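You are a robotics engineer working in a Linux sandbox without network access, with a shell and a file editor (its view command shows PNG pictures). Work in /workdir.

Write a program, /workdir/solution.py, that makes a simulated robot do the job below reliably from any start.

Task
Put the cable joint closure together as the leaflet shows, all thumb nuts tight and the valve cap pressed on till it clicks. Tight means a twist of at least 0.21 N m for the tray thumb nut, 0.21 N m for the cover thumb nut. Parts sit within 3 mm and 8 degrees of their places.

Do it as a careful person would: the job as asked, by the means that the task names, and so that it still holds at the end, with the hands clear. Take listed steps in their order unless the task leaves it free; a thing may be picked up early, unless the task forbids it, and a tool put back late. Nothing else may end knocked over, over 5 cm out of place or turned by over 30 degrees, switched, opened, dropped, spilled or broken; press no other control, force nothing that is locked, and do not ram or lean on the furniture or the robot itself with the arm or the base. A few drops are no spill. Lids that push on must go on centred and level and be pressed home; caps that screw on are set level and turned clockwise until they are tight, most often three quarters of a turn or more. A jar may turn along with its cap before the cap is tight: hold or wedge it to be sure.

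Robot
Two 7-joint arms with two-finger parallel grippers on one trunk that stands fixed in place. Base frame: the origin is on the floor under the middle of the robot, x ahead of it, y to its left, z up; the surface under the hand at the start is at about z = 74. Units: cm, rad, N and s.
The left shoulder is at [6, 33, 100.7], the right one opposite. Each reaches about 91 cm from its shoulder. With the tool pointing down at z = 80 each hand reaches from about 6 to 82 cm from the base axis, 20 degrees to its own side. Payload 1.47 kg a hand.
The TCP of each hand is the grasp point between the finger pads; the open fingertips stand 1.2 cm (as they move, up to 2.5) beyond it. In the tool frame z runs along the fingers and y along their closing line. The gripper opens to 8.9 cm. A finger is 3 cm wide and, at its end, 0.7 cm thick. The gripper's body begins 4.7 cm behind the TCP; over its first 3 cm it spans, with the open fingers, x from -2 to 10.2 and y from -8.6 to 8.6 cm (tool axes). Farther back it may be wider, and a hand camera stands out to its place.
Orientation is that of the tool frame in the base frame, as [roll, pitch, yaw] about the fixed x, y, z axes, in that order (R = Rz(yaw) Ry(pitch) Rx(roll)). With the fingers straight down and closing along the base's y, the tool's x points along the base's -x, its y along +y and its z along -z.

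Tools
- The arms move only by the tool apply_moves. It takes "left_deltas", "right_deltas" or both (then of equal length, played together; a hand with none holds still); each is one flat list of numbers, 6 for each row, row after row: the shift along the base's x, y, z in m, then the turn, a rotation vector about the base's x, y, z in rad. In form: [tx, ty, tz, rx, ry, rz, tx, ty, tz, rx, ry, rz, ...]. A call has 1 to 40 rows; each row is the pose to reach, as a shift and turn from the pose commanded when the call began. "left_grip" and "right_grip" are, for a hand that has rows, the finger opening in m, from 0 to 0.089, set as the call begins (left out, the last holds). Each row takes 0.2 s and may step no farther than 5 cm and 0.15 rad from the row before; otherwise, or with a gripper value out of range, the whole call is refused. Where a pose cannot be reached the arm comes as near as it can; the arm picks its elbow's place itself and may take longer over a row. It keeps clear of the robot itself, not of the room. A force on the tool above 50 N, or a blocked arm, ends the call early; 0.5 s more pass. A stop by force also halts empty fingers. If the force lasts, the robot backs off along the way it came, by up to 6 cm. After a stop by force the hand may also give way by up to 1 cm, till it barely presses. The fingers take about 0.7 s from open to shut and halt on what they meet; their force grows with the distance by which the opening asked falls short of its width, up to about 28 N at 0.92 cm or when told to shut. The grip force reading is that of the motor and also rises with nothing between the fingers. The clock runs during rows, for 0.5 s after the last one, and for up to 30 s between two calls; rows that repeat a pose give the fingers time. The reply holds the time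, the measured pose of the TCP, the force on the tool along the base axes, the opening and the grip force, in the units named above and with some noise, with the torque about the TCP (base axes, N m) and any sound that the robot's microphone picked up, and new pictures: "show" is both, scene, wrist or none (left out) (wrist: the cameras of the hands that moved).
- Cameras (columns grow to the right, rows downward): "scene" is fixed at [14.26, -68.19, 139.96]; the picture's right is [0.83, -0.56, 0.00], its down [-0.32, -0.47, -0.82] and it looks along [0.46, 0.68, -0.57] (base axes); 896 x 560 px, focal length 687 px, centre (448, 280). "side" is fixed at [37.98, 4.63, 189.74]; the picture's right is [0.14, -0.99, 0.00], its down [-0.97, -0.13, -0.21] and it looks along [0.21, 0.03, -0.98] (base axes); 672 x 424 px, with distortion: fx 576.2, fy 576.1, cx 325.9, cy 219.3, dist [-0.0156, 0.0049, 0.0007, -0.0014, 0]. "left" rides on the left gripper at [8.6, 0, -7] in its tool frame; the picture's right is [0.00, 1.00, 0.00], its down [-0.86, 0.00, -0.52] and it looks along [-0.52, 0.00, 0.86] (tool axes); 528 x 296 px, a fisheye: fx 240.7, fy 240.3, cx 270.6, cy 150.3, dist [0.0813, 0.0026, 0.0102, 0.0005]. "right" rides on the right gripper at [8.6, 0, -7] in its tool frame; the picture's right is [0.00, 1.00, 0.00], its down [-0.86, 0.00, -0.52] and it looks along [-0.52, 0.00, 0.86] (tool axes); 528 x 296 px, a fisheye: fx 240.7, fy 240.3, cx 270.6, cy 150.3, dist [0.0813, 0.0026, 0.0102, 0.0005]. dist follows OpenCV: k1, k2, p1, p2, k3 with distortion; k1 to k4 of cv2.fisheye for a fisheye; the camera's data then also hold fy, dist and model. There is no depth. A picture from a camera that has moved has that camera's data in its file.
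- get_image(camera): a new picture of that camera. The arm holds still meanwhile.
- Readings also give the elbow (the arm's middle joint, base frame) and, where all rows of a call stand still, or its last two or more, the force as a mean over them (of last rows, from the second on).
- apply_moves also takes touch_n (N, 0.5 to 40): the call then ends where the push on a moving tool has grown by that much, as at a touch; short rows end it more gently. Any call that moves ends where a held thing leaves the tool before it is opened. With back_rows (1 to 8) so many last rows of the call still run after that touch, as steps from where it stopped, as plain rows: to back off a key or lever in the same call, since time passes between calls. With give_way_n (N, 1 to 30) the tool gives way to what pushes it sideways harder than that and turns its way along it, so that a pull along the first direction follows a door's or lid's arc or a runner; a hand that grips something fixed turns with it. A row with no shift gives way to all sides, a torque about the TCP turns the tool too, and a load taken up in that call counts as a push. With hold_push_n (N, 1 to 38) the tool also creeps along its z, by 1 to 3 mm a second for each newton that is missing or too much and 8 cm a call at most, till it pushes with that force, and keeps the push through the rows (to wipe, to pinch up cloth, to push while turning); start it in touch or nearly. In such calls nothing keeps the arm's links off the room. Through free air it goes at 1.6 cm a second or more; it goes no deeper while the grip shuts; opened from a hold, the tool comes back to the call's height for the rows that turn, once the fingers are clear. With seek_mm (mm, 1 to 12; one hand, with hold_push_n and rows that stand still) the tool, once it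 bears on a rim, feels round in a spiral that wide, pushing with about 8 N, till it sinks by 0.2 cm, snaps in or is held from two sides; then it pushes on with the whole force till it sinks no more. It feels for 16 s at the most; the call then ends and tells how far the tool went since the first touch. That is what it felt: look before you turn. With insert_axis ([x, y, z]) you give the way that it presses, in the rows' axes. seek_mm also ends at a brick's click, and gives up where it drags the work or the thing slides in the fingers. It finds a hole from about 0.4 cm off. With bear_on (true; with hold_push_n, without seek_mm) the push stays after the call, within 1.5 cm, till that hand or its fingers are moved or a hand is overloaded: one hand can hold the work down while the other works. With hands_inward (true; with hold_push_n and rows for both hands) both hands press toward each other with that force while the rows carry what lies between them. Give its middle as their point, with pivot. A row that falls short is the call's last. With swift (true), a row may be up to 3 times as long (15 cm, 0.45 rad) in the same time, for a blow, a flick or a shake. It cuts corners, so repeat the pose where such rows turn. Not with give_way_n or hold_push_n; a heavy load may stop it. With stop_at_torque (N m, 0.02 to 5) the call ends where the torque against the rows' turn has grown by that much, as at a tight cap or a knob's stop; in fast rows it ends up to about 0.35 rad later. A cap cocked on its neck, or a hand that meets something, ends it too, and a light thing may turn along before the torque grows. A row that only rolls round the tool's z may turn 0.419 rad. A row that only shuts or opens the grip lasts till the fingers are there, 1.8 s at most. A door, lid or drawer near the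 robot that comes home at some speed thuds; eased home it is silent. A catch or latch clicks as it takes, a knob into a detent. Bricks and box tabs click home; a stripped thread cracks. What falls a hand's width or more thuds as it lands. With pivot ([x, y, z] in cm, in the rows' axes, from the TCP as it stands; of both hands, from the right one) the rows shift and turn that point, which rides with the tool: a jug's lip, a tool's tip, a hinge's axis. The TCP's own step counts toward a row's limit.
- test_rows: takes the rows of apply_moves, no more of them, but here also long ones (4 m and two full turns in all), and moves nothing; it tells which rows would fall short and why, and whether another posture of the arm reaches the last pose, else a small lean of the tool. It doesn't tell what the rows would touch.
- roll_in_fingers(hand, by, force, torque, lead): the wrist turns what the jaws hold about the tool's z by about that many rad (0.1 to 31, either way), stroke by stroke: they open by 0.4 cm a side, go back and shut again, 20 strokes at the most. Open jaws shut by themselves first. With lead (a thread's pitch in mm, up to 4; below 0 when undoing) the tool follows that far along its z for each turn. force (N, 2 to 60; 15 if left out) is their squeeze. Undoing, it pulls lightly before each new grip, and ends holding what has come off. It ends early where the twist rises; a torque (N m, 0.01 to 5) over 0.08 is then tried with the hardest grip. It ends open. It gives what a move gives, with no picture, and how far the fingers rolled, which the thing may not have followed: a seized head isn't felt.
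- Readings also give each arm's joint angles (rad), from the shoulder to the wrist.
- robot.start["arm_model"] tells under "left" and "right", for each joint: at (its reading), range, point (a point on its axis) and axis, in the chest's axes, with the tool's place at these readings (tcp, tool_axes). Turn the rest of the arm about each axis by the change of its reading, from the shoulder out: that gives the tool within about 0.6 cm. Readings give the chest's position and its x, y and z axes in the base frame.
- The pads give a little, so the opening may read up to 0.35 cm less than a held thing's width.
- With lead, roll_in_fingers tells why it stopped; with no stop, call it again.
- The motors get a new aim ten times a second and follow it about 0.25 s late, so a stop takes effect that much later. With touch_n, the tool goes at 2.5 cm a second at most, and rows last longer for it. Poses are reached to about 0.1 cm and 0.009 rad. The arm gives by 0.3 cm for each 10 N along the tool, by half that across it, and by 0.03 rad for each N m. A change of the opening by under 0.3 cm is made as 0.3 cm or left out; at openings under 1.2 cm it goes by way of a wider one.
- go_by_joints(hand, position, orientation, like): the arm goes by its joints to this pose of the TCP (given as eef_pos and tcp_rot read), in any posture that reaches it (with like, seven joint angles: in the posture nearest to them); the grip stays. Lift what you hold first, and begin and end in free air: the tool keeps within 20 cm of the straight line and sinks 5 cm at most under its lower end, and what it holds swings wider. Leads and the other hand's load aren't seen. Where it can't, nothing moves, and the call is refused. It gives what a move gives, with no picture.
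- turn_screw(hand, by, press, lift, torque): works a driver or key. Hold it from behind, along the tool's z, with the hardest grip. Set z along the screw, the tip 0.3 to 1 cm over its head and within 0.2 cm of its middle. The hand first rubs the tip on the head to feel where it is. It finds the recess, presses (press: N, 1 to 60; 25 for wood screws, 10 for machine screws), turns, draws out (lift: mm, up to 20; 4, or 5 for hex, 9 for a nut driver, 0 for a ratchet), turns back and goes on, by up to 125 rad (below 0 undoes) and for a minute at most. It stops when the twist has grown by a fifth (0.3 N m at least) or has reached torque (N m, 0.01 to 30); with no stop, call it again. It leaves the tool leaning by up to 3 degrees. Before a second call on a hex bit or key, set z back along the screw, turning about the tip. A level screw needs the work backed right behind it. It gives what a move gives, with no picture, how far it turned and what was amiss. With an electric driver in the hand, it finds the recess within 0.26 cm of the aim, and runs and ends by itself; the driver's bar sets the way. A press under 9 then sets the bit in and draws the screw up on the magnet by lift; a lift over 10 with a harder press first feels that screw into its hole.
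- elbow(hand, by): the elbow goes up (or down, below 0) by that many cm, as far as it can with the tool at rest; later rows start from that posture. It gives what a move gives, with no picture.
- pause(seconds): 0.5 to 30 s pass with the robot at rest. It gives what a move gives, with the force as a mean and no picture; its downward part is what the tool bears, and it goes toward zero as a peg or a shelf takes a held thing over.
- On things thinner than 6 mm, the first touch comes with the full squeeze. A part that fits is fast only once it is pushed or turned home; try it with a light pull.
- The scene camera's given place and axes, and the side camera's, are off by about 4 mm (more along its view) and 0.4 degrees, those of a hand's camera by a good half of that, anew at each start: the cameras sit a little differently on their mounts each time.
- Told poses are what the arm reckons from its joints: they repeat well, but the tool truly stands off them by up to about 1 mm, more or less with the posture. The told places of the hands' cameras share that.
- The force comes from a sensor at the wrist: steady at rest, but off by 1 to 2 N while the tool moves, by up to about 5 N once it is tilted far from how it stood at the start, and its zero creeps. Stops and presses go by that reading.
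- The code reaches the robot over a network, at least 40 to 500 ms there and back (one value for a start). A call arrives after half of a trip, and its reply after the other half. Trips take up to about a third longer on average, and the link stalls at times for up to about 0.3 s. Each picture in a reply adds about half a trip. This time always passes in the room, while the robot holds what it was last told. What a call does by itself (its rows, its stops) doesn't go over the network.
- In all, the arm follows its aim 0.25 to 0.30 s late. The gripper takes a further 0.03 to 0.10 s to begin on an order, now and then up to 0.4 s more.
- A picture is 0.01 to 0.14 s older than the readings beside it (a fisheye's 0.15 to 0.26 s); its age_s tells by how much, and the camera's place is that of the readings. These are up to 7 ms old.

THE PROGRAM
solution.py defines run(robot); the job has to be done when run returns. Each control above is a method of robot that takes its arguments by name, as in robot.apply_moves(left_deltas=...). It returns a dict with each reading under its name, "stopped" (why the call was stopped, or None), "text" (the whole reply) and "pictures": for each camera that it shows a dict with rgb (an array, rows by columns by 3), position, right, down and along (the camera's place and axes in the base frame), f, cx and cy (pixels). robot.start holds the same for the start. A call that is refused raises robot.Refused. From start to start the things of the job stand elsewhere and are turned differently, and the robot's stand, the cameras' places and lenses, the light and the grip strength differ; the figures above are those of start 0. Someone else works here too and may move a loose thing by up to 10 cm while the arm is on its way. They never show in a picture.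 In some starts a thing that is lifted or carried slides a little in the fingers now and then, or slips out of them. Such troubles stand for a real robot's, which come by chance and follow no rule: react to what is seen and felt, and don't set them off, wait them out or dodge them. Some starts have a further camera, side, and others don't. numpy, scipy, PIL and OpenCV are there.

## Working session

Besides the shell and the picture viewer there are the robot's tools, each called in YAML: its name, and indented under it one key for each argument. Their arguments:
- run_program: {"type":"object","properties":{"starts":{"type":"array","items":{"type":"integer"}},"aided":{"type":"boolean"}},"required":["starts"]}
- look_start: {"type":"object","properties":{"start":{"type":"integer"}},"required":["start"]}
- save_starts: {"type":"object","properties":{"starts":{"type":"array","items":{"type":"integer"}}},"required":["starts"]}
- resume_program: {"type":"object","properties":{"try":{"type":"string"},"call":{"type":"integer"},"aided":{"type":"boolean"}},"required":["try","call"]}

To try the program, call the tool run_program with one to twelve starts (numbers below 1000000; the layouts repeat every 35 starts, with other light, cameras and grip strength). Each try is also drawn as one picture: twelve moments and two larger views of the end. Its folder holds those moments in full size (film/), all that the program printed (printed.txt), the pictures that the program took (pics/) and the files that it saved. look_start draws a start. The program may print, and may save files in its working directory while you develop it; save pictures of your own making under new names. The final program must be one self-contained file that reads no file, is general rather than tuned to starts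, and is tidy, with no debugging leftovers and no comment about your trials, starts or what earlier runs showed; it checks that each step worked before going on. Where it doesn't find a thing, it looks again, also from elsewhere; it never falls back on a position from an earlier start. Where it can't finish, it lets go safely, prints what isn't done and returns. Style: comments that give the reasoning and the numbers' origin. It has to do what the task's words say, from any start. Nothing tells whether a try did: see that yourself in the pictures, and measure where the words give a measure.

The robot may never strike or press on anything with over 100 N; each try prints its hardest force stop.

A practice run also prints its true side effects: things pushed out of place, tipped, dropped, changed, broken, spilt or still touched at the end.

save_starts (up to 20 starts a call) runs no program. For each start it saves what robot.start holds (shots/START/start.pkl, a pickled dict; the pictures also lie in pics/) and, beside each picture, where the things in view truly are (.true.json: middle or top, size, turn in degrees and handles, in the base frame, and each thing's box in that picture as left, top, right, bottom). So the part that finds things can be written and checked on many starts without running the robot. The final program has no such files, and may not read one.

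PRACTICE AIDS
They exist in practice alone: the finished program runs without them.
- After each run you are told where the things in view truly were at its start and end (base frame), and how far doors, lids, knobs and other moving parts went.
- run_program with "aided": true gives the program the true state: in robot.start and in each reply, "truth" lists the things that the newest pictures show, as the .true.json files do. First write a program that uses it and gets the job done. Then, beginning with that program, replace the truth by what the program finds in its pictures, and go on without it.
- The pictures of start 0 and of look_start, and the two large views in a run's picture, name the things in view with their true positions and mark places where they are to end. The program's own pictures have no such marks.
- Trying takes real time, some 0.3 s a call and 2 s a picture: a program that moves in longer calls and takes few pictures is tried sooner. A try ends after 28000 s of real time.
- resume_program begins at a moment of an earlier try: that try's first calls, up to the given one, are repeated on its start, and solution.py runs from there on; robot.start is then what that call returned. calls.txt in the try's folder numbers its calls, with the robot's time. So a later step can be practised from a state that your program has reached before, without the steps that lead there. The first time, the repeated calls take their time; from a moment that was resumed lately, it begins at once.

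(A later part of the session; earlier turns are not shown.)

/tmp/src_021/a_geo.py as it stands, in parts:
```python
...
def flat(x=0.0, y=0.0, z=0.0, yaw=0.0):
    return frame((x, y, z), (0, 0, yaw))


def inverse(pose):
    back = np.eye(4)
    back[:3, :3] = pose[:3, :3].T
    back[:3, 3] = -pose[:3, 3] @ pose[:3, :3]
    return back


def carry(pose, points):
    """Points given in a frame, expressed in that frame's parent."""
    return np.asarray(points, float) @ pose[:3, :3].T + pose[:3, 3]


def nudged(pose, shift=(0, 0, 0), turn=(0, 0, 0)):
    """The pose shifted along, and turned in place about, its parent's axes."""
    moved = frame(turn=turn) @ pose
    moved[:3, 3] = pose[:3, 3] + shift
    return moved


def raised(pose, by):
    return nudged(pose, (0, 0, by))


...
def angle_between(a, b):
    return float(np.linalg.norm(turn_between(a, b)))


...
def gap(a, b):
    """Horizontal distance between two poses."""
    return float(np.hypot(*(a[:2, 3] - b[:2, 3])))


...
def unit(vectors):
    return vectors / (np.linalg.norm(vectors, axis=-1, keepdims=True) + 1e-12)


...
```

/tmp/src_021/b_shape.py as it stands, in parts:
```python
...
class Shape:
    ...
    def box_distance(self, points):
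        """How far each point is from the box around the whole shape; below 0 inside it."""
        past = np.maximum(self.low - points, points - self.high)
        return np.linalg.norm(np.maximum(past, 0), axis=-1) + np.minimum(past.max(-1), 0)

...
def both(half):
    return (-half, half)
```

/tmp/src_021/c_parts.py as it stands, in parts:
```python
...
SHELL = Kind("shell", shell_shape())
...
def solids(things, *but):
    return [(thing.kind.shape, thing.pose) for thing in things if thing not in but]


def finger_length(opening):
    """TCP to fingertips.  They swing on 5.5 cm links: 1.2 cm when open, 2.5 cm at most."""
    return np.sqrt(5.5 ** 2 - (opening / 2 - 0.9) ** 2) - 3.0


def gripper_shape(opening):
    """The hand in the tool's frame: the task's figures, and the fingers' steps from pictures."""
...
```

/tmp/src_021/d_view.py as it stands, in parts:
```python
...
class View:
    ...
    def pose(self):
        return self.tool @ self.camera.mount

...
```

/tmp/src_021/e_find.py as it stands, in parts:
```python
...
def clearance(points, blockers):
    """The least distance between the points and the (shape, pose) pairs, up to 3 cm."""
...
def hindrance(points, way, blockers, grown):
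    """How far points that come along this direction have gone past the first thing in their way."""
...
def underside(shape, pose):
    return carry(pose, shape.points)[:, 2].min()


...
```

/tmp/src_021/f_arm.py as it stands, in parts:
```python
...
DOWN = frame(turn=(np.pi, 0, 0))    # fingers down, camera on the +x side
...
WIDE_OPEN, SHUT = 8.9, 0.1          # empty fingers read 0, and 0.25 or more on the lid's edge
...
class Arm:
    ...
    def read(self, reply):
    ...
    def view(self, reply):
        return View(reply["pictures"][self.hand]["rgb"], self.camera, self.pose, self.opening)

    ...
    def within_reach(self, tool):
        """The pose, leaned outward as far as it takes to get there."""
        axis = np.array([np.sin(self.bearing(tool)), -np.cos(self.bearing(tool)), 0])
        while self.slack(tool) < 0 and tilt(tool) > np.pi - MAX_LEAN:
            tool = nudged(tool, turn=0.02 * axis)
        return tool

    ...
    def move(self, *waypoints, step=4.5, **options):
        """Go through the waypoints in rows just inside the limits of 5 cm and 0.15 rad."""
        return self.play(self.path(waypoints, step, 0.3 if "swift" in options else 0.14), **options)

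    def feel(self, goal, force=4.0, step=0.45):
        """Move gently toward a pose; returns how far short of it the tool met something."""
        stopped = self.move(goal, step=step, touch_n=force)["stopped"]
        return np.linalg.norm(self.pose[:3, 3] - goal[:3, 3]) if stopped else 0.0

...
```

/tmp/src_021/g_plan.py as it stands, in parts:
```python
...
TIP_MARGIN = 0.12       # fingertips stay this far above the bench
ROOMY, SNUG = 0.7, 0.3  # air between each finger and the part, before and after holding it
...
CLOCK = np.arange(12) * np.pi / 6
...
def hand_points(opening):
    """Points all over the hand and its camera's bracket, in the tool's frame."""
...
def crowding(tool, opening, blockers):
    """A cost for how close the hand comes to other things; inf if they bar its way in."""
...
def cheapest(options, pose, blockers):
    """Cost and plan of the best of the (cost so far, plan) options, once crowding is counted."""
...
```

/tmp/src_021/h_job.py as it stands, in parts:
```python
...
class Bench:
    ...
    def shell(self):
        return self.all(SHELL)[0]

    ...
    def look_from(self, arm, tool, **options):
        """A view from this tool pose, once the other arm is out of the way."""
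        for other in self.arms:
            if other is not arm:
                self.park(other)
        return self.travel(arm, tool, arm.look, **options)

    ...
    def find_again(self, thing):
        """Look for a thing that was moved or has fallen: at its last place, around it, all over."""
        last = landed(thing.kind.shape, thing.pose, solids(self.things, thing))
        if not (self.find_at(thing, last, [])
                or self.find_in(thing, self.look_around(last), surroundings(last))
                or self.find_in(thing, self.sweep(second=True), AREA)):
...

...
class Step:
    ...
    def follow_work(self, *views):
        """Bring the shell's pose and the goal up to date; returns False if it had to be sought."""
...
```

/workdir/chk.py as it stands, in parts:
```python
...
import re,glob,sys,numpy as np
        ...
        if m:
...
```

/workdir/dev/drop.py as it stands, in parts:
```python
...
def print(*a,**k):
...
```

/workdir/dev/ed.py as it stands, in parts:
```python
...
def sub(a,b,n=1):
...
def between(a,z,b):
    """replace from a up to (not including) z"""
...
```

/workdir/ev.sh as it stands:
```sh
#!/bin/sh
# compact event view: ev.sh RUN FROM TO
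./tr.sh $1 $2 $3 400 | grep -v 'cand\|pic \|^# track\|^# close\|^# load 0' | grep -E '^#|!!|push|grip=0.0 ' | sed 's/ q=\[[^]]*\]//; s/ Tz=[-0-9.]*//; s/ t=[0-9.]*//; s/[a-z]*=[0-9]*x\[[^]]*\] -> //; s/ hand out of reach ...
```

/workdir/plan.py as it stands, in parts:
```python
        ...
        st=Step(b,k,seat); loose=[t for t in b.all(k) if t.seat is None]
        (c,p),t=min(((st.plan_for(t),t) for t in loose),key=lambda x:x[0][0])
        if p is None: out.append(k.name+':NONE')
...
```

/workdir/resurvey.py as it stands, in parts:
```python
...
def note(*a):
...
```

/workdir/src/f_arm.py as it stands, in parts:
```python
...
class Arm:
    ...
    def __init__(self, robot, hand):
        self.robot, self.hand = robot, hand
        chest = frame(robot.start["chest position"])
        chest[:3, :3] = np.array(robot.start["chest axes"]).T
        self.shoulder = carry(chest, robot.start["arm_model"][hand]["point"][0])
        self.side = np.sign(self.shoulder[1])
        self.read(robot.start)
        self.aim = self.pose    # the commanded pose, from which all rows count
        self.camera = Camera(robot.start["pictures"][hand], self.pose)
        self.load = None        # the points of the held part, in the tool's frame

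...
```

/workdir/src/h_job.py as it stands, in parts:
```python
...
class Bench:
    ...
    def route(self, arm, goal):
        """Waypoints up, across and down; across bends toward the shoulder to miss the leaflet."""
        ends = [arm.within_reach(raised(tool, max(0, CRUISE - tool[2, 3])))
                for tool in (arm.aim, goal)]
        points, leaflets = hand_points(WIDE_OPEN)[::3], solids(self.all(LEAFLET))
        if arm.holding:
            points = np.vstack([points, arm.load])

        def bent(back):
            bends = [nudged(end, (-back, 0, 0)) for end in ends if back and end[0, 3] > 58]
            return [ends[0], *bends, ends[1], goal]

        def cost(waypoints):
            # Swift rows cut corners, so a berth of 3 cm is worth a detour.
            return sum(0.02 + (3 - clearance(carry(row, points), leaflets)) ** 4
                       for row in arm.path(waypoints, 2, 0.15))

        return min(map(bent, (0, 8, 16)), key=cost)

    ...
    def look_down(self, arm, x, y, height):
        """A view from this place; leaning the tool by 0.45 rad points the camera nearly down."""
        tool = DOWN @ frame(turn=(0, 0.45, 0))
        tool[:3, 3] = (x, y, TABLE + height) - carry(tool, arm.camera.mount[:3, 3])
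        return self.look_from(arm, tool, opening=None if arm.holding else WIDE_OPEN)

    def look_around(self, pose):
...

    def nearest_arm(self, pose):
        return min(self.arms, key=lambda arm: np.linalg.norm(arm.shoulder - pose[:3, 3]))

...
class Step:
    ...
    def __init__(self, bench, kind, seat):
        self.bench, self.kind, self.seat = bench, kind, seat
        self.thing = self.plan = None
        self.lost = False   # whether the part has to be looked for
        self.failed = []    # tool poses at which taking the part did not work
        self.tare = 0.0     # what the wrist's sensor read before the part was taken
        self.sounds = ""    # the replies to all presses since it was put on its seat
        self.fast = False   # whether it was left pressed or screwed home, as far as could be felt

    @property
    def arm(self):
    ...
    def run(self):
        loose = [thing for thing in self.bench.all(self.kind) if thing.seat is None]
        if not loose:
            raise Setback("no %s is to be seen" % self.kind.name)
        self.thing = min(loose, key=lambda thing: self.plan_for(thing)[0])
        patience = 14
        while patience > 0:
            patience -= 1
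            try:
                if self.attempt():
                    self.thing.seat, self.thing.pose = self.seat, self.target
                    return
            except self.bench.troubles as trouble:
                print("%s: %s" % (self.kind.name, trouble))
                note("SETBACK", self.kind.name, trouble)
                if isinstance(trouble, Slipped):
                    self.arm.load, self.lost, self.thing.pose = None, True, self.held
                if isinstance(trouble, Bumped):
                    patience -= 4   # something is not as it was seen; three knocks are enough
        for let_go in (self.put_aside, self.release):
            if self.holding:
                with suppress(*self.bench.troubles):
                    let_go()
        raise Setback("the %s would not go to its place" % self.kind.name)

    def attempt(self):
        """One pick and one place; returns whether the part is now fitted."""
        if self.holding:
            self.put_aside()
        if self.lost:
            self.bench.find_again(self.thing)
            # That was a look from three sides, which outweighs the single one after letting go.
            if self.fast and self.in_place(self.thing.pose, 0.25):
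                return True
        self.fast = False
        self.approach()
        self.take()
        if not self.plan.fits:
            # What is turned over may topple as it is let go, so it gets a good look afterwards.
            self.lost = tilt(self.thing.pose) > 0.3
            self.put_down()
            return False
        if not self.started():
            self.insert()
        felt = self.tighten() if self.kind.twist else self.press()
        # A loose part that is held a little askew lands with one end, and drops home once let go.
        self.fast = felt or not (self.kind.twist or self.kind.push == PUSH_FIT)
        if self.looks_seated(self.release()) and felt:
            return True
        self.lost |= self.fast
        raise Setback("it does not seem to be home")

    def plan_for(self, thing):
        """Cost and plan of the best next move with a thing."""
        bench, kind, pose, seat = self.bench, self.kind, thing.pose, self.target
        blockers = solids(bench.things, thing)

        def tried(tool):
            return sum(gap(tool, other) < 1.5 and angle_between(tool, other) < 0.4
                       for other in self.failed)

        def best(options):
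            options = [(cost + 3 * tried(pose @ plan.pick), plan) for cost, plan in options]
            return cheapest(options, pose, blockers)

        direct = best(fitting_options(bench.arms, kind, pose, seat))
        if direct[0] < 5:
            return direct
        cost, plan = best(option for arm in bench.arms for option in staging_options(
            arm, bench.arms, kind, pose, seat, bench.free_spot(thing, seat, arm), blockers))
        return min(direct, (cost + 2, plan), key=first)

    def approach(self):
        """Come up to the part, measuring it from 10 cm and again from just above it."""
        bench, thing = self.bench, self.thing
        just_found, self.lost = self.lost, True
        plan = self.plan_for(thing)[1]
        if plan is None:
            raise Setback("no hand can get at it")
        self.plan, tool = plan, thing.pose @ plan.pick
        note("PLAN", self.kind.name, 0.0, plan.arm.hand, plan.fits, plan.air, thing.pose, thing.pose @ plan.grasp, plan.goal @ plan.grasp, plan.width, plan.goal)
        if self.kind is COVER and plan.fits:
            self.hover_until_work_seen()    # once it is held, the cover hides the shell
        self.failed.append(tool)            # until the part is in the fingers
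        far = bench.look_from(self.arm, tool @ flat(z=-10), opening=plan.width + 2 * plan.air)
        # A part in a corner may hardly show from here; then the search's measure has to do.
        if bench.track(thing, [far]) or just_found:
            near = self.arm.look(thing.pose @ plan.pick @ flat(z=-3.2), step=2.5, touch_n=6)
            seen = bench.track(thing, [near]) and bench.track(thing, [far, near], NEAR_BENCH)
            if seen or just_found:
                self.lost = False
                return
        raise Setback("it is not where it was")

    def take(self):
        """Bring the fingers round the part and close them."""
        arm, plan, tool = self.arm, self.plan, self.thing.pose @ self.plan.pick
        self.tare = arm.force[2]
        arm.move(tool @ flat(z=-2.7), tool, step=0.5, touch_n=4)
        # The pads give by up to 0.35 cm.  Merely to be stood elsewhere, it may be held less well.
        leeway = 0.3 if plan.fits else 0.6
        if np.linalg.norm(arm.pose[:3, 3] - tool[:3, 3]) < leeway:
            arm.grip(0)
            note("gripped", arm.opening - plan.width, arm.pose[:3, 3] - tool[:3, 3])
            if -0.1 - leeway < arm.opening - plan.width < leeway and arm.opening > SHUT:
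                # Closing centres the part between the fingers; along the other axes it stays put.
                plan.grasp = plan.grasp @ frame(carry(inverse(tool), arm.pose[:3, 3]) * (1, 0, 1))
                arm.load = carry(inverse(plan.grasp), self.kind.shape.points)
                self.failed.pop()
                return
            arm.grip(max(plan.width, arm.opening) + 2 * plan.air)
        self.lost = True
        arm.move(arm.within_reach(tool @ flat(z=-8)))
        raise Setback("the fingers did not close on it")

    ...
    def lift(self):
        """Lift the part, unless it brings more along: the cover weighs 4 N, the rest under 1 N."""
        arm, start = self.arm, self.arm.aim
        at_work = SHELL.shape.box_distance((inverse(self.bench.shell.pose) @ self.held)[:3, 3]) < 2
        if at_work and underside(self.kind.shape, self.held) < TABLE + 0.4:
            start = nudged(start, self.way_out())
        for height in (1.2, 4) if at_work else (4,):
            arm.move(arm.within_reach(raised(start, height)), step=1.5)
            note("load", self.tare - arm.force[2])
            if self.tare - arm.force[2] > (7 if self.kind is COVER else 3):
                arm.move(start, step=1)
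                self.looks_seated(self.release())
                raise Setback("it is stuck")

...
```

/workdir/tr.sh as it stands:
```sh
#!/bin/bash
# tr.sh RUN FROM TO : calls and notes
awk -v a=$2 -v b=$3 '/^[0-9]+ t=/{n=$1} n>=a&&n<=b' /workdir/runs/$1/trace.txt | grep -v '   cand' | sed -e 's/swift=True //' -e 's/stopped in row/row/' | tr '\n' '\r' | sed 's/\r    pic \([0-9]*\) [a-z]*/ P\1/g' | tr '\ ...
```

```bash
cd /workdir && python3 chk.py '022*357' | tail -1 | cut -c1-600; ./ev.sh 022_start357 112 250 190 | grep -v 'elbow\|grip=0.0 ' | head -56
```

```text
      32:cable seal not where was | 115:orange tray slid in  | 124:orange tray slipped out of  | 133:orange tray slipped out of  | 145:orange tray the right hand met something | 150:orange tray the right hand met something | 156:orange tray the right hand met something | 166:orange tray slipped out of  | 186:orange tray the shell is nowhere to be seen | 200:orange tray the shell is nowhere to be seen | 214:orange tray the shell is nowhere to be seen | 229:orange tray slid in 
# gripped [0.044,0.018,0.088]
# inhand orange tray -0.036 [-0.069,0.025,0.225] -0.066 0.516 0.521 0.807
# SETBACK orange tray it has slid in the fingers
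# inhand orange tray [-0.045,0.004,0.022] 0.003 0.874 0.873 0.890
117 touch_n=4.0 p=[31.77,-4.53,76.52] F=[-0.6,-0.3,0.8] w=5.4 g=28.1 !! row 29 : touch
# PLAN orange tray right True 0.700 <31.50,-2.00,74.01 y95.2 t0.2> <31.49,-2.00,76.39 y95.2 t179.8> <54.72,-11.92,78.56 y95.2 t179.8> 5.400 <54.73,-11.91,76.18 y95.2 t0.2>
# gripped [-0.01,0.009,-0.042]
124 p=[31.52,-1.99,80.3] F=[-0.3,-0.1,-0.3] w=2.08 g=3.2 !! row 3 : the held thing left the tool
# SETBACK orange tray it slipped out of the fingers
# found again orange tray <31.58,-1.99,74.00 y95.2 t0.0>
# PLAN orange tray right True 0.700 <31.58,-1.99,74.00 y95.2 t0.0> <31.58,-1.99,76.38 y95.2 t180.0> <54.72,-11.92,78.56 y95.2 t179.8> 5.400 <54.73,-11.91,76.18 y95.2 t0.2>
# gripped [-0.009,-0.007,-0.03]
133 p=[52.52,-9.1,89.12] F=[-0.4,0.1,0.4] w=0.0 g=21.4 !! heard: thud / row 7 : the held thing left the tool P70
# SETBACK orange tray it slipped out of the fingers
# found again orange tray <43.62,-5.78,74.00 y95.3 t0.0>
# PLAN orange tray right False 0.300 <43.62,-5.78,74.00 y95.3 t0.0> <43.08,-0.03,76.73 y-84.7 t135.0> <34.39,-7.00,76.73 y120.0 t135.0> 5.400 <31.50,-2.00,74.00 y-60.0 t0.0>
145 touch_n=6 p=[42.84,3.09,79.66] F=[0.3,-0.5,0.8] w=6.0 g=0.1 !! row 4 : touch P82
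# SETBACK orange tray the right hand met something
# found again orange tray <43.65,-5.83,74.00 y95.3 t0.0>
# PLAN orange tray right False 0.300 <43.65,-5.83,74.00 y95.3 t0.0> <43.11,-0.08,76.73 y-84.7 t135.0> <34.39,-7.00,76.73 y120.0 t135.0> 5.400 <31.50,-2.00,74.00 y-60.0 t0.0>
150 touch_n=6 p=[42.83,3.05,79.71] F=[0.0,-0.6,0.2] w=6.0 g=0.0 !! row 3 : touch P87
# SETBACK orange tray the right hand met something
# found again orange tray <43.65,-5.82,74.00 y95.3 t0.0>
# PLAN orange tray right False 0.300 <43.65,-5.82,74.00 y95.3 t0.0> <43.12,-0.07,76.73 y-84.7 t135.0> <34.39,-7.00,76.73 y120.0 t135.0> 5.400 <31.50,-2.00,74.00 y-60.0 t0.0>
156 touch_n=6 p=[42.86,2.82,79.52] F=[0.2,-0.5,-0.1] w=6.0 g=0.1 !! row 4 : touch P92
# SETBACK orange tray the right hand met something
# found again orange tray <43.64,-5.82,74.00 y95.3 t0.0>
# PLAN orange tray right False 0.300 <43.64,-5.82,74.00 y95.3 t0.0> <43.11,-0.07,76.73 y-84.7 t135.0> <34.39,-7.00,76.73 y120.0 t135.0> 5.400 <31.50,-2.00,74.00 y-60.0 t0.0>
# gripped [0.01,-0.013,0.029]
# load 2.400
166 p=[36.46,-5.38,88.97] F=[-0.8,0.2,0.3] w=0.0 g=20.7 !! row 16 : the held thing left the tool P98
# SETBACK orange tray it slipped out of the fingers
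# found again orange tray <33.20,-9.86,74.00 y-34.7 t0.0>
# PLAN orange tray right True 0.700 <33.20,-9.86,74.00 y-34.7 t0.0> <33.20,-9.86,76.38 y-34.7 t180.0> <54.72,-11.92,78.56 y95.2 t179.8> 5.400 <54.73,-11.91,76.18 y95.2 t0.2>
# gripped [0.015,-0.024,0.052]
# inhand orange tray -0.016 [-0.014,0.016,-0.008] 0.001 0.845 0.865 0.896
# SETBACK orange tray the shell is nowhere to be seen
# inhand orange tray 0.056 [-0.052,0.015,0.506] -0.006 0.150 0.256 0.926
188 touch_n=4.0 p=[31.55,-1.9,76.9] F=[-0.3,-0.2,0.7] w=5.4 g=27.3 !! row 28 : touch
# PLAN orange tray right True 0.700 <31.50,-2.00,74.01 y35.2 t0.2> <31.49,-2.00,76.39 y35.2 t179.8> <54.72,-11.92,78.56 y95.2 t179.8> 5.400 <54.73,-11.91,76.18 y95.2 t0.2>
# gripped [-0.008,-0.007,-0.021]
# inhand orange tray 0.021 [0.026,0.016,-0.023] -0.001 0.822 0.854 0.895
# SETBACK orange tray the shell is nowhere to be seen
# inhand orange tray -0.016 [-0.013,0.02,-0.023] -0.002 0.845 0.862 0.924
202 touch_n=4.0 p=[31.48,-2.01,76.28] F=[-0.6,-0.8,2.1] w=5.4 g=28.1 !! row 30 : touch
# PLAN orange tray right True 0.700 <31.50,-2.00,74.01 y65.2 t0.2> <31.49,-2.00,76.39 y65.2 t179.8> <54.72,-11.92,78.56 y95.2 t179.8> 5.400 <54.73,-11.91,76.18 y95.2 t0.2>
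# gripped [0.012,0.006,0.054]
# inhand orange tray -0.051 [-0.05,0.016,-0.033] -0.004 0.669 0.824 0.897
# SETBACK orange tray the shell is nowhere to be seen
# inhand orange tray -0.044 [-0.046,0.021,-0.035] -0.006 0.677 0.824 0.932
216 touch_n=4.0 p=[31.59,-1.94,76.38] F=[-0.7,-0.6,1.4] w=5.4 g=27.9 !! row 29 : touch
# PLAN orange tray right True 0.700 <31.50,-2.00,74.01 y35.2 t0.2> <31.49,-2.00,76.39 y35.2 t179.8> <54.72,-11.92,78.56 y95.2 t179.8> 5.400 <54.73,-11.91,76.18 y95.2 t0.2>
# gripped [-0.016,0.022,-0.045]
# inhand orange tray 0.001 [-0.01,0.017,0.003] -0.006 0.845 0.845 0.890
# inhand orange tray -0.030 [-0.197,0.013,0.685] -0.014 0.410 0.464 0.887
# SETBACK orange tray it has slid in the fingers
```

```bash
cd /workdir && ./tr.sh 022_start357 172 187 200 | sed 's/ q=\[[^]]*\]//; s/[a-z]*=[0-9]*x\[[^]]*\] -> //' | grep -v 'load\|gripped' | cut -c1-140 | tail -16; grep -B8 -m1 'shell is nowhere' runs/022_start357/trace.txt | grep cand | cut -c1-150; cat show.py | head -30; python3 show.py '022*384:56' '022*384:57' '022*384:58' '022*357:82' '022*357:109' '022*357:110' 2>&1 | grep -v '^#' | head
```

```text
178 t=676.5 touch_n=6 p=[33.18,-9.85,79.56] F=[-0.2,-0.4,0.1] Tz=-0.01 w=6.79 g=0.0 P110
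# track orange tray 0.880 <33.16,-9.86,74.00 y-34.6 t0.0> [-0.048,-0.005,0.0]
# track orange tray 0.921 <33.17,-9.86,73.93 y-34.6 t0.1> [0.006,0.005,-0.069]
179 t=679.0 touch_n=4 p=[33.19,-9.88,76.36] F=[-0.2,-0.5,0.1] Tz=0.0 w=6.79 g=0.0
180 t=680.8 right_grip=0.0 p=[33.18,-9.88,76.36] F=[-0.4,-0.5,0.2] Tz=0.0 w=5.4 g=27.9
181 t=682.1 p=[33.19,-9.85,80.35] F=[-0.3,-0.2,-0.3] Tz=-0.02 w=5.4 g=27.6
182 t=685.5 p=[54.59,-9.85,88.98] F=[-0.2,-0.4,-0.5] Tz=0.0 w=5.4 g=27.1 P111
# inhand orange tray -0.016 [-0.014,0.016,-0.008] 0.001 0.845 0.865 0.896
# track shell 0.136 <54.76,-12.15,73.98 y-84.7 t0.2> [0.03,-0.242,-0.0]
183 t=688.8 p=[36.99,-12.3,92.71] F=[0.1,-0.7,0.1] Tz=0.02 w=5.4 g=28.3 P112
184 t=691.2 p=[50.02,-25.32,92.75] F=[0.2,-0.8,-0.3] Tz=0.02 w=5.4 g=28.3 P113
185 t=693.5 p=[62.96,-12.29,92.73] F=[-0.1,-0.9,0.1] Tz=0.04 w=5.4 g=28.2 P114
186 t=695.9 p=[50.01,0.69,92.77] F=[-0.2,-0.7,-0.1] Tz=0.02 w=5.4 g=27.7 P115
# SETBACK orange tray the shell is nowhere to be seen
187 t=700.4 p=[31.54,-1.95,89.0] F=[-0.1,-0.3,-0.3] Tz=-0.01 w=5.4 g=27.9 P116
# inhand orange tray 0.056 [-0.052,0.015,0.506] -0.006 0.150 0.256 0.926
#    cand dark 0.396 <50.28,-7.97,73.98 y-74.6 t0.0> 3.000
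#    cand dark 0.320 <50.13,-7.69,73.98 y-70.2 t0.0> 3.000
# show.py RUN:CALL ... : the first picture at or after that call, with the step's part drawn in
exec(open('/workdir/dev/lib.py').read())
ims=[]
for a in sys.argv[1:]:
    r,c=a.split(':')
    with open(glob.glob(f'/workdir/runs/{r}')[0]+'/log.pks','rb') as f:
        while (e:=pickle.load(f))['call']<int(c): pass
    v=viewof(e); S=thingsof(e); k=KINDS[e['kind']]; t=min([t for t in S if t.kind is k and t.seat is None],key=lambda t:gap(t.pose,v.tool))
    P=v.tool@inverse(e['grasp']) if e['holding'] else t.pose
    im=overlay(v,[(k.shape,P)],1,solids(S,t)); cv2.putText(im,a[-8:],(4,14),0,.5,(0,0,255)); ims.append(im)
ims+=[ims[0]*0]*(len(ims)%2)
cv2.imwrite('/tmp/o.png',np.vstack([np.hstack(ims[i:i+2]) for i in range(0,len(ims),2)]))
```

View /tmp/o.png

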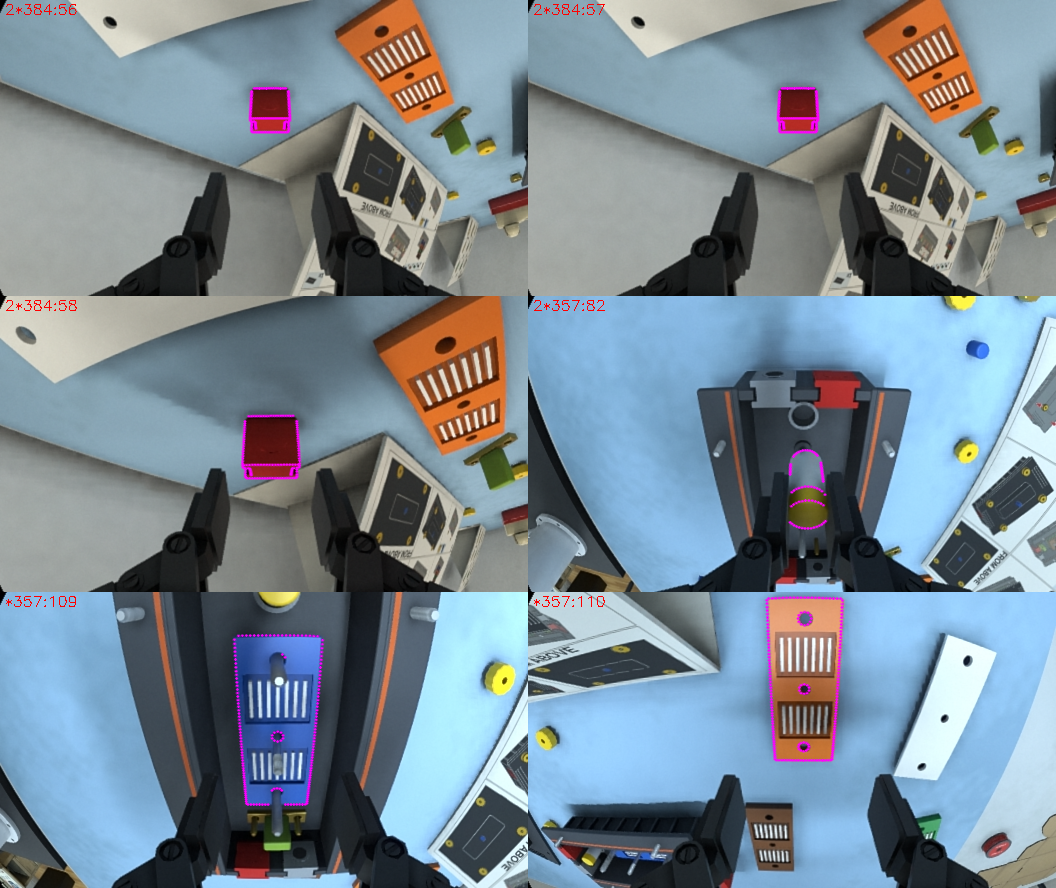

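```bash
cd /workdir && python3 show.py '022*384:120' '022*384:121' '022*384:122' '022*357:145' '022*357:183' '022*357:184' 2>&1 | grep -v '^#' | head; grep -n 'def quality' -A22 src/e_find.py | cut -d- -f2-; grep -n 'def colour_share' -A22 src/*.py | cut -d- -f3-; grep -n 'class View' -A50 src/d_view.py | cut -d- -f2-
```

```text
103:def quality(shape, pose, views, blockers):
    """From 0 to 1: how well both colours and edges bear a pose out."""
    colour = max(colour_match(shape, pose, views, blockers)[0], 0)
    return np.sqrt(colour * edge_match(shape, pose, views, blockers))


def footing(shape, pose, blockers):
    """How far a thing is above the bench, and how far from other things."""
    return underside(shape, pose) - TABLE, clearance(carry(pose, shape.points), blockers)


def credibility(shape, pose, views, blockers):
    """The quality of a fallen thing's pose, less fines if it would be sunk in or afloat."""
    above, room = footing(shape, pose, blockers)
    # Only edges are measured, and a plate may rest on something between them.
    faults = np.array([-above, -room, min(above, room - 0.05 * shape.radius)])
    return quality(shape, pose, views, blockers) - np.clip(0.3 * (faults - 0.15), 0, 0.12).sum()


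def vividness(shape, pose, views, blockers):
    """The saturation of a thing's colour; the upper quartile leaves out glare and blurred rims."""
    found = []
    for view in views:
src/e_find.py:142:def colour_share(points, colour, views, blockers):
    """For each point: how many of the views that can see it show this colour there."""
    votes, voters = np.zeros(len(points)), np.full(len(points), 0.5)
    for view in views:
        shown, coloured = view.coloured(points, list(COLOURS).index(colour))
        shown[shown] = view.unhidden(points[shown], blockers)
        votes, voters = votes + (shown & coloured), voters + shown
    return votes / voters


def likely_spots(shape, views, blockers, area, heights):
    """Points in an area (two corners) where the views agree on the shape's colour, best first."""
    size = np.sqrt(np.prod((shape.high - shape.low)[:2]))
    xs, ys = (np.arange(low, high, max(0.5, size / 8)) for low, high in zip(*area))
    peaks = []
    for z in heights:
        share = colour_share(grid(xs, ys, [z]), shape.colour, views, blockers).reshape(len(xs), -1)
        width = 0.3 * size / (xs[1] - xs[0])
        peaks.append(cv2.GaussianBlur(share, (0, 0), width)
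                     - cv2.GaussianBlur(share, (0, 0), 2.5 * width))
    points, peaks = grid(xs, ys, heights), np.stack(peaks, -1).ravel()
    while peaks.max() > 0.05:
        spot = points[peaks.argmax()]
35:class View:
    """One picture, with the tool's pose and opening when it was taken."""

    def __init__(self, rgb, camera, tool, opening):
        self.rgb = np.asarray(rgb, np.float32)
        self.camera, self.tool, self.gripper = camera, tool, gripper_shape(opening)
        self.hsv = camera.balanced(cv2.GaussianBlur(self.rgb, (0, 0), 0.6))
        self.masks = np.array([
            np.any([cv2.inRange(self.hsv, *np.array(ranges, float).T) for ranges in shades], axis=0)
            for shades in COLOURS.values()])

    @property
    def pose(self):
        return self.tool @ self.camera.mount

    def eye(self, pose):
        """The camera's place in a thing's frame."""
        return carry(inverse(pose), self.pose[:3, 3])

    def pixels(self, points):
        return self.camera.pixels(carry(inverse(self.pose), points))

    def shows(self, pixels, margin=3):
        size = np.array(self.rgb.shape[1::-1])
        return np.all((pixels >= margin) & (pixels <= size - 1 - margin), axis=-1)

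    def unhidden(self, points, blockers):
        """Which points lie behind neither the hand nor any of the (shape, pose) pairs."""
        grown = 0.12    # the models' own uncertainty
        rays = points - self.pose[:3, 3]
        lengths = np.linalg.norm(rays, axis=1)
        free = np.ones(len(points), bool)
        for shape, pose in [(self.gripper, self.tool), *blockers]:
            middle = carry(pose, shape.middle) - self.pose[:3, 3]
            misses = np.linalg.norm(np.cross(rays, middle), axis=1) / lengths
            near = free & (misses < shape.radius + 0.3)
            if near.any():
                entry = shape.entry(self.eye(pose), carry(inverse(pose), points[near]), grown)
                # What a thing merely rests on or against does not hide it.
                free[near] = (1 - entry) * lengths[near] < 3 * grown
        return free

    def coloured(self, points, colours):
        """Which points are in the picture, and which of those have their colour (an index)."""
        pixels = np.rint(self.pixels(points)).astype(int)
        shown = self.shows(pixels)
        return shown, shown & self.masks[colours, pixels[..., 1] * shown, pixels[..., 0] * shown]


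def sample(image, pixels):
    """Interpolated values of an image at a two-dimensional array of pixels."""
```

View /tmp/o.png

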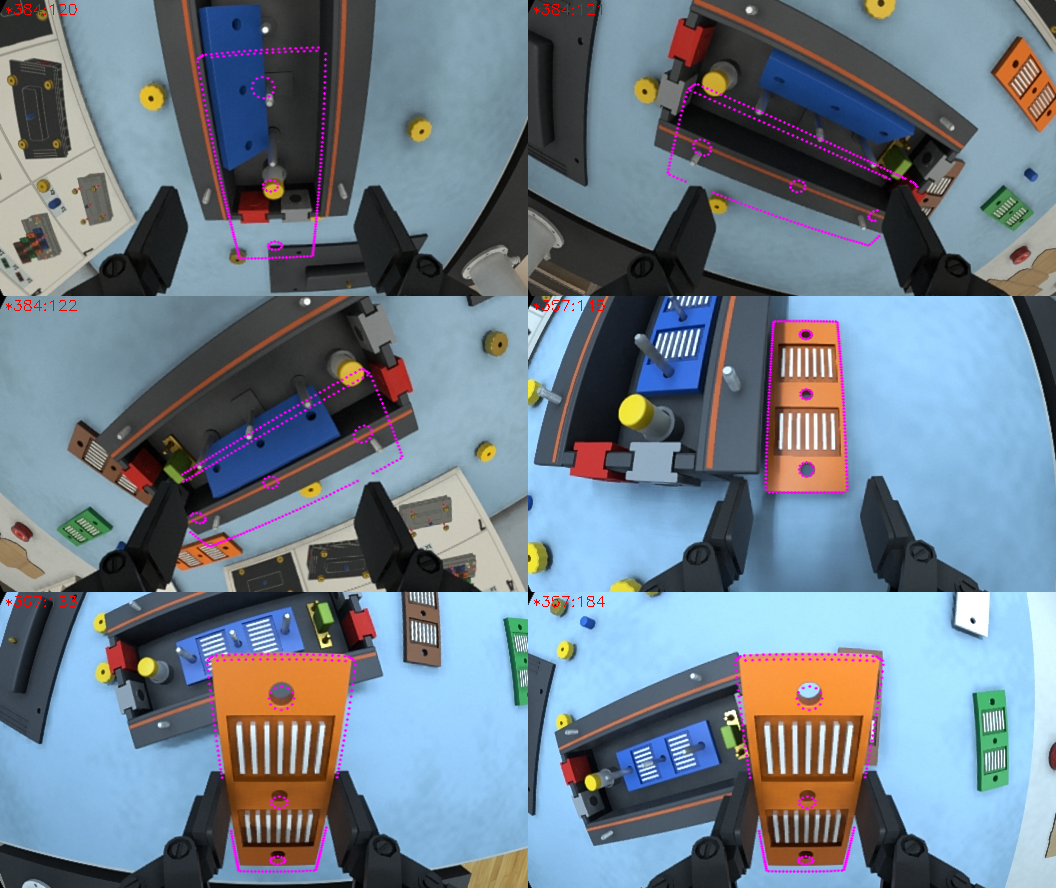

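```bash
cd /workdir && cat > slips.py <<'EOF'
import re,glob,sys,numpy as np
for d in sorted(sum((glob.glob('runs/'+p) for p in sys.argv[1:]),[])):
    L=open(d+'/trace.txt').read().split('\n'); S=None; out=[]
    for i,l in enumerate(L):
        m=re.match(r'# (?:track shell 0\.[6-9]\d*|calib \w+) <([-0-9.]+),([-0-9.]+),\S+ y(\S+)',l)
        if m: S=[float(m[k]) for k in (1,2,3)]
        if 'SETBACK' in l and 'slipped' in l:
            for x in L[i:]:
                m=re.match(r'# found again (.*) <([-0-9.]+),([-0-9.]+),([-0-9.]+) y(\S+) t(\S+)>',x)
                if m:
                    a=np.radians(S[2]); dx,dy=float(m[2])-S[0],float(m[3])-S[1]; X,Y=dx*np.cos(a)+dy*np.sin(a),-dx*np.sin(a)+dy*np.cos(a)
                    out.append('%s%s'%(m[1].replace(' thumb','')[:9],' (%.0f,%.0f,z%.1f,t%.0f)'%(X,Y,float(m[4])-74,float(m[6])) if abs(X)<17 and abs(Y)<14 else '')); break
    if out: print(d[-3:],'; '.join(out))
EOF
python3 slips.py '015*' '017*' '019*' '02*'; cat dev/drop.py; sed -n '/^def settled/,/^def fit_fallen/p' src/e_find.py | head -50
```

```text
210 brown tra; tray nut
213 brown tra
222 earth lin (-6,14,z0.0,t0); tray lid
219 blanking ; cable sea (-9,-3,z1.9,t82); cable sea; blanking  (13,-4,z5.8,t63); cartridge; earth lin
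220 blue tray (-2,2,z2.8,t48)
225 blanking  (-15,5,z0.0,t0); cable sea (-13,-2,z5.3,t46); cable sea; blanking  (11,1,z2.2,t55); cartridge (-10,0,z0.8,t2); earth lin (11,1,z0.8,t1)
231 green tra; tray lid
235 cover nut
239 blue tray; tray lid
256 blue tray
259 brown tra
289 green tra; green tra
293 earth lin (10,-0,z3.3,t71); orange tr; tray nut
297 green tra
299 brown tra (-9,9,z0.0,t0)
333 green tra
350 cable sea (4,12,z0.0,t0); tray nut
352 tray nut; tray nut; tray nut
354 tray lid; tray lid; cover nut (8,-9,z0.0,t0)
355 blanking  (-1,12,z0.2,t0); green tra
357 orange tr; orange tr (-7,-11,z0.0,t0); orange tr
372 tray lid (13,4,z6.1,t21)
384 blue tray; blue tray (0,2,z3.9,t133)
# practice only: let every part fall once somewhere on its way, to exercise the recovery
_rng=np.random.default_rng(START)
STEPS[:]=[STEPS[:6],STEPS[6:12],STEPS[12:]][START%3]
_play=Arm.play
def _pl(self,rows,opening=None,anchored=False,**o):
    st=_STEP[0]
    if self.holding and o.get('swift') and st is not None and st.plan.fits and not getattr(st,'dropped',0):
        st.dropped=1
        rows=rows[:int(_rng.integers(1,len(rows)))]
        lean=_rng.uniform(0,0.2 if st.kind.shape.radius>5 else 0.6); a=_rng.uniform(0,6.28)
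        _play(self,rows,swift=True)
        self.move(self.within_reach(nudged(self.aim,turn=(lean*np.cos(a),lean*np.sin(a),0))))
        note('SETBACK DROP',st.held)
        self.grip(st.plan.width+1.2); self.grip(0)
        raise Slipped
    return _play(self,rows,opening,anchored,**o)
Arm.play=_pl
def _tight(self):
    self.arm.screw(self.arm.wound+WRIST_RANGE,step=0.3,hold_push_n=4); return True
Step.tighten=_tight
_seated=Step.looks_seated
Step.looks_seated=lambda self,view: _seated(self,view) or bool(self.kind.twist and not self.lost and np.linalg.norm((self.thing.pose-self.target)[:3,3])<0.8)
_again=Bench.find_again
class _GiveUp(Exception): pass
def _fa(self,thing):
    try: _again(self,thing)
    except Setback as s:
        if 'nowhere' in str(s): raise _GiveUp(str(s))
        raise
Bench.find_again=_fa
_steprun=Step.run
_att=Step.attempt
def _at(self):
    self.n=getattr(self,'n',0)+1
    if self.n>9 and not self.holding: raise _GiveUp('too many')
    return _att(self)
Step.attempt=_at
def _sr(self):
    try: _steprun(self); note('SETBACK RESULT ok',self.kind.name)
    except (_GiveUp,Setback) as s:
        note('SETBACK RESULT FAILED',self.kind.name,s)
        if self.kind.shape.radius>5: raise Setback('test over')
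Step.run=_sr
_print=print
def print(*a,**k):
    if 'file' in k: _print(*a,**k)
def settled(shape, pose):
    """A pose that nearly lies flat on the bench is made to do so exactly."""
    if shape.is_round:
        pose = pose @ flat(yaw=np.arctan2(pose[2, 1], pose[2, 0]))     # so that its y is level
    middle, up = frame(shape.middle), pose[:3, :3] @ np.round(pose[2, :3])
    level = nudged(pose @ middle, turn=np.cross(up, (0, 0, 1))) @ inverse(middle)
    above = underside(shape, level) - TABLE
    lies_flat = np.arccos(min(1, abs(pose[2, :3]).max())) < min(0.25, 0.4 / shape.radius)
    return raised(level, -above) if lies_flat and abs(above) < 0.2 else pose
```

```bash
cd /workdir && cat > /tmp/ed5.py <<'EOF'
exec(open('/workdir/dev/ed.py').read())
# --- the held part as a solid
sub('''        self.load = None        # the points of the held part, in the tool's frame''',
    '''        self.load = None    # the held part's shape, and its pose in the tool's frame''')
sub('''                arm.load = carry(inverse(plan.grasp), self.kind.shape.points)''','''                arm.load = self.kind.shape, inverse(plan.grasp)''')
sub('''            points = np.vstack([points, arm.load])''','''            shape, in_hand = arm.load
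            points = np.vstack([points, carry(in_hand, shape.points)])''')
sub('''        self.camera, self.tool, self.gripper = camera, tool, gripper_shape(opening)
''','''        self.camera, self.tool = camera, tool
        self.foreground = [(gripper_shape(opening), tool)]
''')
sub('''[(self.gripper, self.tool), *blockers]''','''[*self.foreground, *blockers]''')
sub('''        return self.look_from(arm, tool, opening=None if arm.holding else WIDE_OPEN)
''','''        view = self.look_from(arm, tool, opening=None if arm.holding else WIDE_OPEN)
        if arm.holding:
            shape, in_hand = arm.load
            view.foreground.append((shape, arm.pose @ in_hand))
        return view
''')
# --- shoving
open('/workdir/src/g_plan.py','a').write('''def shoves(shape, pose, blockers):
    """The level pushes that a plate would give way to, each with the pose it would leave it in."""
    points, middle = carry(pose, shape.points), carry(pose, shape.middle)
    for axis, sign in itertools.product(pose[:3, :2].T, (-1, 1)):
        way, slope = unit(sign * axis * (1, 1, 0)), np.arcsin(np.clip(sign * axis[2], -1, 1))
        if abs(slope) < 0.3:
            for length in (3, 6, 9, 12):
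                if clearance(points + length * way, blockers) < -0.1:
                    break
                yield length * way, nudged(pose, length * way)
        elif 0.3 < slope < 1.3:
            # It leans on something.  Pushed at its foot, it slides up that and stands on edge.
            length = np.ptp(points @ way) - shape.high[2] - 0.2
            after = nudged(pose, turn=np.cross(way, (0, 0, 1)) * (np.pi / 2 - slope))
            after = nudged(after, middle + way * length / 2 - carry(after, shape.middle))
            yield length * way, raised(after, underside(shape, pose) - underside(shape, after))


def shoving_options(arms, shape, pose, shift, blockers):
    """Cost, arm and first tool pose of each way to push a plate by this shift, fingers shut."""
    points, way = carry(pose, shape.points), unit(shift)
    behind = carry(pose, shape.middle)
    behind += way * ((points @ way).min() - behind @ way - 1.5 - ROOMY)
    # The foot of a leaning plate is met higher up, at the corner of its edge.
    behind[2] = points[:, 2].min() + np.clip(np.ptp(points[:, 2]) / 8, TIP_MARGIN, 0.55)
    for aside, yaw, arm in itertools.product((0, *both(1.4), *both(2.7)), CLOCK[::3], arms):
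        start = flat(*behind, np.arctan2(way[1], way[0])) @ flat(0, aside, finger_length(0), yaw)
        tools = [nudged(start @ DOWN, share * shift) for share in (0, 0.5, 1)]
        cost = max(map(arm.strain, tools)) + 0.2 * abs(aside) + 0.1 * np.linalg.norm(shift)
        if np.isfinite(cost):
            yield cost + max(crowding(tool, 0, blockers) for tool in tools), arm, tools[0]


''')
between('''    def plan_for(self, thing):''','''        direct = best(''','''    def tries(self, tool):
        """How often it has already been tried in vain with the tool about so."""
        return sum(gap(tool, other) < 1.5 and angle_between(tool, other) < 0.4
                   for other in self.failed)

    def plan_for(self, thing, pose):
        """Cost and plan of the best next move with a thing that lies so."""
        bench, kind, seat = self.bench, self.kind, self.target
        blockers = solids(bench.things, thing)

        def best(options):
            options = [(cost + 3 * self.tries(pose @ plan.pick), plan) for cost, plan in options]
            return cheapest(options, pose, blockers)

''')
sub('''key=lambda thing: self.plan_for(thing)[0])''','''key=lambda thing: self.plan_for(thing, thing.pose)[0])''')
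sub('''    def approach(self):
        """Come up to the part, measuring it from 10 cm and again from just above it."""
        bench, thing = self.bench, self.thing
        just_found, self.lost = self.lost, True
        plan = self.plan_for(thing)[1]
''','''    def hemmed_in(self, plan):
        """Whether even the best grasp has the hand touch something else, or has failed before."""
        if plan is None:
            return True
        tool, hand = self.thing.pose @ plan.pick, hand_points(plan.width + 2 * plan.air)
        blockers = solids(self.bench.things, self.thing)
        return self.tries(tool) > 1 or hindrance(carry(tool, hand), tool[:3, 2], blockers, 0) > 0

    def shove(self):
        """Push a plate to where it can be taken more easily; returns whether there was a way."""
        bench, thing, shape = self.bench, self.thing, self.kind.shape
        blockers, options = solids(bench.things, thing), []
        for shift, after in shoves(shape, thing.pose, blockers):
            ways = [way for way in shoving_options(bench.arms, shape, thing.pose, shift, blockers)
                    if np.isfinite(way[0])]
            if ways and bench.on_mat(after):
                onward = self.plan_for(thing, after)[0]
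                options += [(cost + onward + 3 * self.tries(start), arm, start, shift, after)
                            for cost, arm, start in ways if np.isfinite(onward)]
        if not options:
            return False
        _, arm, start, shift, after = min(options, key=first)
        note("SHOVE", _, arm.hand, start, shift, after)
        self.lost = True
        self.failed.append(start)
        bench.look_from(arm, raised(start, 8), opening=0)
        if arm.feel(start) < 0.4:
            if arm.feel(nudged(start, shift)) < 1.5:
                thing.pose = after
            arm.move(nudged(arm.aim, -ROOMY * unit(shift)))
        arm.move(arm.within_reach(raised(arm.aim, 8)), step=2.5)
        return True

    def approach(self, plan):
        """Come up to the part, measuring it from 10 cm and again from just above it."""
        bench, thing = self.bench, self.thing
        just_found, self.lost = self.lost, True
''')
sub('''        self.fast = False
        self.approach()
''','''        self.fast, plan = False, self.plan_for(self.thing, self.thing.pose)[1]
        if self.kind.shape.is_plate and self.hemmed_in(plan) and self.shove():
            return False
        self.approach(plan)
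''')
sub('''        if self.lost:
            self.bench.find_again(self.thing)
''','''        if self.lost:
            if self.failed and self.bench.from_shell(self.failed[-1]) < 5:
                with suppress(Setback):
                    self.follow_work()      # the hand may have pushed the shell along
            self.bench.find_again(self.thing)
''')
sub('''        at_work = SHELL.shape.box_distance((inverse(self.bench.shell.pose) @ self.held)[:3, 3]) < 2
''','''        at_work = self.bench.from_shell(self.held) < 2
''')
sub('''    def nearest_arm(self, pose):''','''    def on_mat(self, pose):
        """Whether a plate would be clear of the clutter and of the bench's edges here."""
        return np.linalg.norm((self.clutter - pose[:3, 3])[:, :2], axis=1).min() > 3

    def from_shell(self, pose):
        return SHELL.shape.box_distance(carry(inverse(self.shell.pose), pose[:3, 3]))

    def nearest_arm(self, pose):''')
EOF
python3 /tmp/ed5.py; grep -n 'radius > 5\|is_tray\|\.gripper' src/*.py | cut -c1-170; grep -n 'def is_round' -B2 -A5 src/b_shape.py; sed -i 's/st.plan_for(t)/st.plan_for(t,t.pose)/g' plan.py routes.py; tail -c 200 src/g_plan.py | cat -A | tail -4; grep -n -B4 '^def shoves' src/g_plan.py; cat build.py dev/spy.py
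```

```text
src/e_find.py:269:        if shape.radius > 5:    # a few degrees move its ends by many pixels
src/g_plan.py:57:    is_tray = 6 < shape.high[0] < 8
src/g_plan.py:59:    offsets = (0, -2.5, 2.5, -5, 5) if is_tray else (0, -1, 1) if anyhow else (0,)
src/g_plan.py:61:        cost = 0.02 * offset ** 2 if is_tray else abs(offset)
src/g_plan.py:66:        for y in both(2.1) + both(2.7) if is_tray else (0,):
src/g_plan.py:158:        ways += [frame(turn=(roll, 0, 0)) for roll in both(np.pi / 6) if kind.shape.radius > 5]
src/h_job.py:526:        if self.plan.fits and self.kind.shape.radius > 5:
47-
48-    @property
49:    def is_round(self):
50-        """Round parts look the same at any yaw, all others after half a turn."""
51-        return not len(self.boxes)
52-
53-    @property
54-    def colours(self):
        if np.isfinite(cost):$
            yield cost + max(crowding(tool, 0, blockers) for tool in tools), arm, tools[0]$
$
$
184-            yield (taking + arm.strain(goal @ plan.grasp) + 3 * drop + onward + 3.5 * tilt(goal),
185-                   replace(plan, arm=arm, goal=goal, fits=False))
186-
187-
188:def shoves(shape, pose, blockers):
import glob,sys,re
src=''.join(open(f).read() for f in sorted(glob.glob('/workdir/src/*.py')))
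if sys.argv[1:]==['final']:
    src=''.join(l for l in src.splitlines(True) if not l.lstrip().startswith('note('))
else:
    src+='\n'+''.join(open('/workdir/dev/'+f).read()+'\n' for f in ['note.py','spy.py']+sys.argv[1:])
compile(src,'solution.py','exec')
open('/workdir/solution.py','w').write(src)
import pickle as _pk, os as _os, time as _tm, re as _re
class Spy:
    def __init__(s,r):
        s._r=r; s.start=r.start; s.Refused=r.Refused; s.npic=0; s.state={}; s.n=0; s.f=open('trace.txt','w'); s.t0=_tm.time(); _NOTE[0]=s.f
        s._keep(r.start)
    def _keep(s,o):
        s.state={**s.state,**{k:v for k,v in o.items() if k!='pictures'}}
        for c,p in o.get('pictures',{}).items():
            b=_BENCH[0]; extra={}
            if b: extra=dict(cams={a.hand:dict(vars(a.camera)) for a in b.arms},things=[(t.kind.name,t.pose,t.seat) for t in b.things],clutter=b.clutter.astype('f2'))
            st=_STEP[0]
            if st and st.plan: extra.update(kind=st.kind.name,grasp=st.plan.grasp,goal=st.plan.goal,holding=st.arm.holding)
            e=dict(cam=c,pic=p,state=s.state,call=s.n,**extra); print('    pic',s.npic,c,file=s.f); s.npic+=1
            with open('log.pks','ab') as f: _pk.dump(e,f)
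    def __getattr__(s,name):
        def call(**k):
            hs=[h for h in('left','right') if h+'_deltas' in k or k.get('hand')==h]
            kk={a:(f'{len(b)//6}x'+str([round(v*m,2) for v,m in zip(b[-6:],(100,100,100,1,1,1))]).replace(' ','') if a.endswith('deltas') else (round(b,4) if isinstance(b,float) else np.round(b,2).tolist() if isinstance(b,list) else b)) for a,b in k.items() if a not in('show','insert_axis')}
            try: o=getattr(s._r,name)(**k)
            except s.Refused as e:
                print('REFUSED',name,kk,e,file=s.f,flush=True); raise
            s.n+=1
            line=f'{s.n} t={o.get("time_s")} '+(name+' ' if name!='apply_moves' else '')+' '.join(f'{a}={b}' for a,b in kk.items()).replace('_deltas','')
            for h in hs:
                if h+'_eef_pos' in o: line+=f" -> p={o[h+'_eef_pos']} F={o[h+'_contact_force']} Tz={o[h+'_wrist_torque'][2]} w={o[h+'_width']} g={o[h+'_finger_force']} q={[round(v,1) for v in o[h+'_joint angles']]}".replace(', ',',')
            ex=[l for l in o['text'].split('\n') if not l.startswith(('left_','right_','chest','time_s','taken')) and 'joints allow' not in l]
            print(line,*(['!!',_re.sub('; the commanded pose.*?(got|one)','',' / '.join(ex)).replace('the force on the tool changed by as much as was asked','touch')] if ex else []),file=s.f)
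            s._keep(o); s.f.flush(); return o
        return call
_BENCH=[None]
_binit=Bench.__init__
def _bi(self,robot): _binit(self,robot); _BENCH[0]=self
Bench.__init__=_bi
_STEP=[None]
_sinit=Step.__init__
def _si(self,*a): _sinit(self,*a); _STEP[0]=self
Step.__init__=_si
_run=run
START=int(_re.findall(r'start(\d+)',_os.getcwd()+' start0')[0])
def run(robot):
    import sys; sys.tracebacklimit=0
    robot=Spy(robot)
    try: _run(robot)
    except Exception:
        import traceback; sys.tracebacklimit=50; traceback.print_exc(file=robot.f); robot.f.flush(); sys.tracebacklimit=0; raise
    note('END',robot.state['time_s'],_tm.time()-robot.t0)
```

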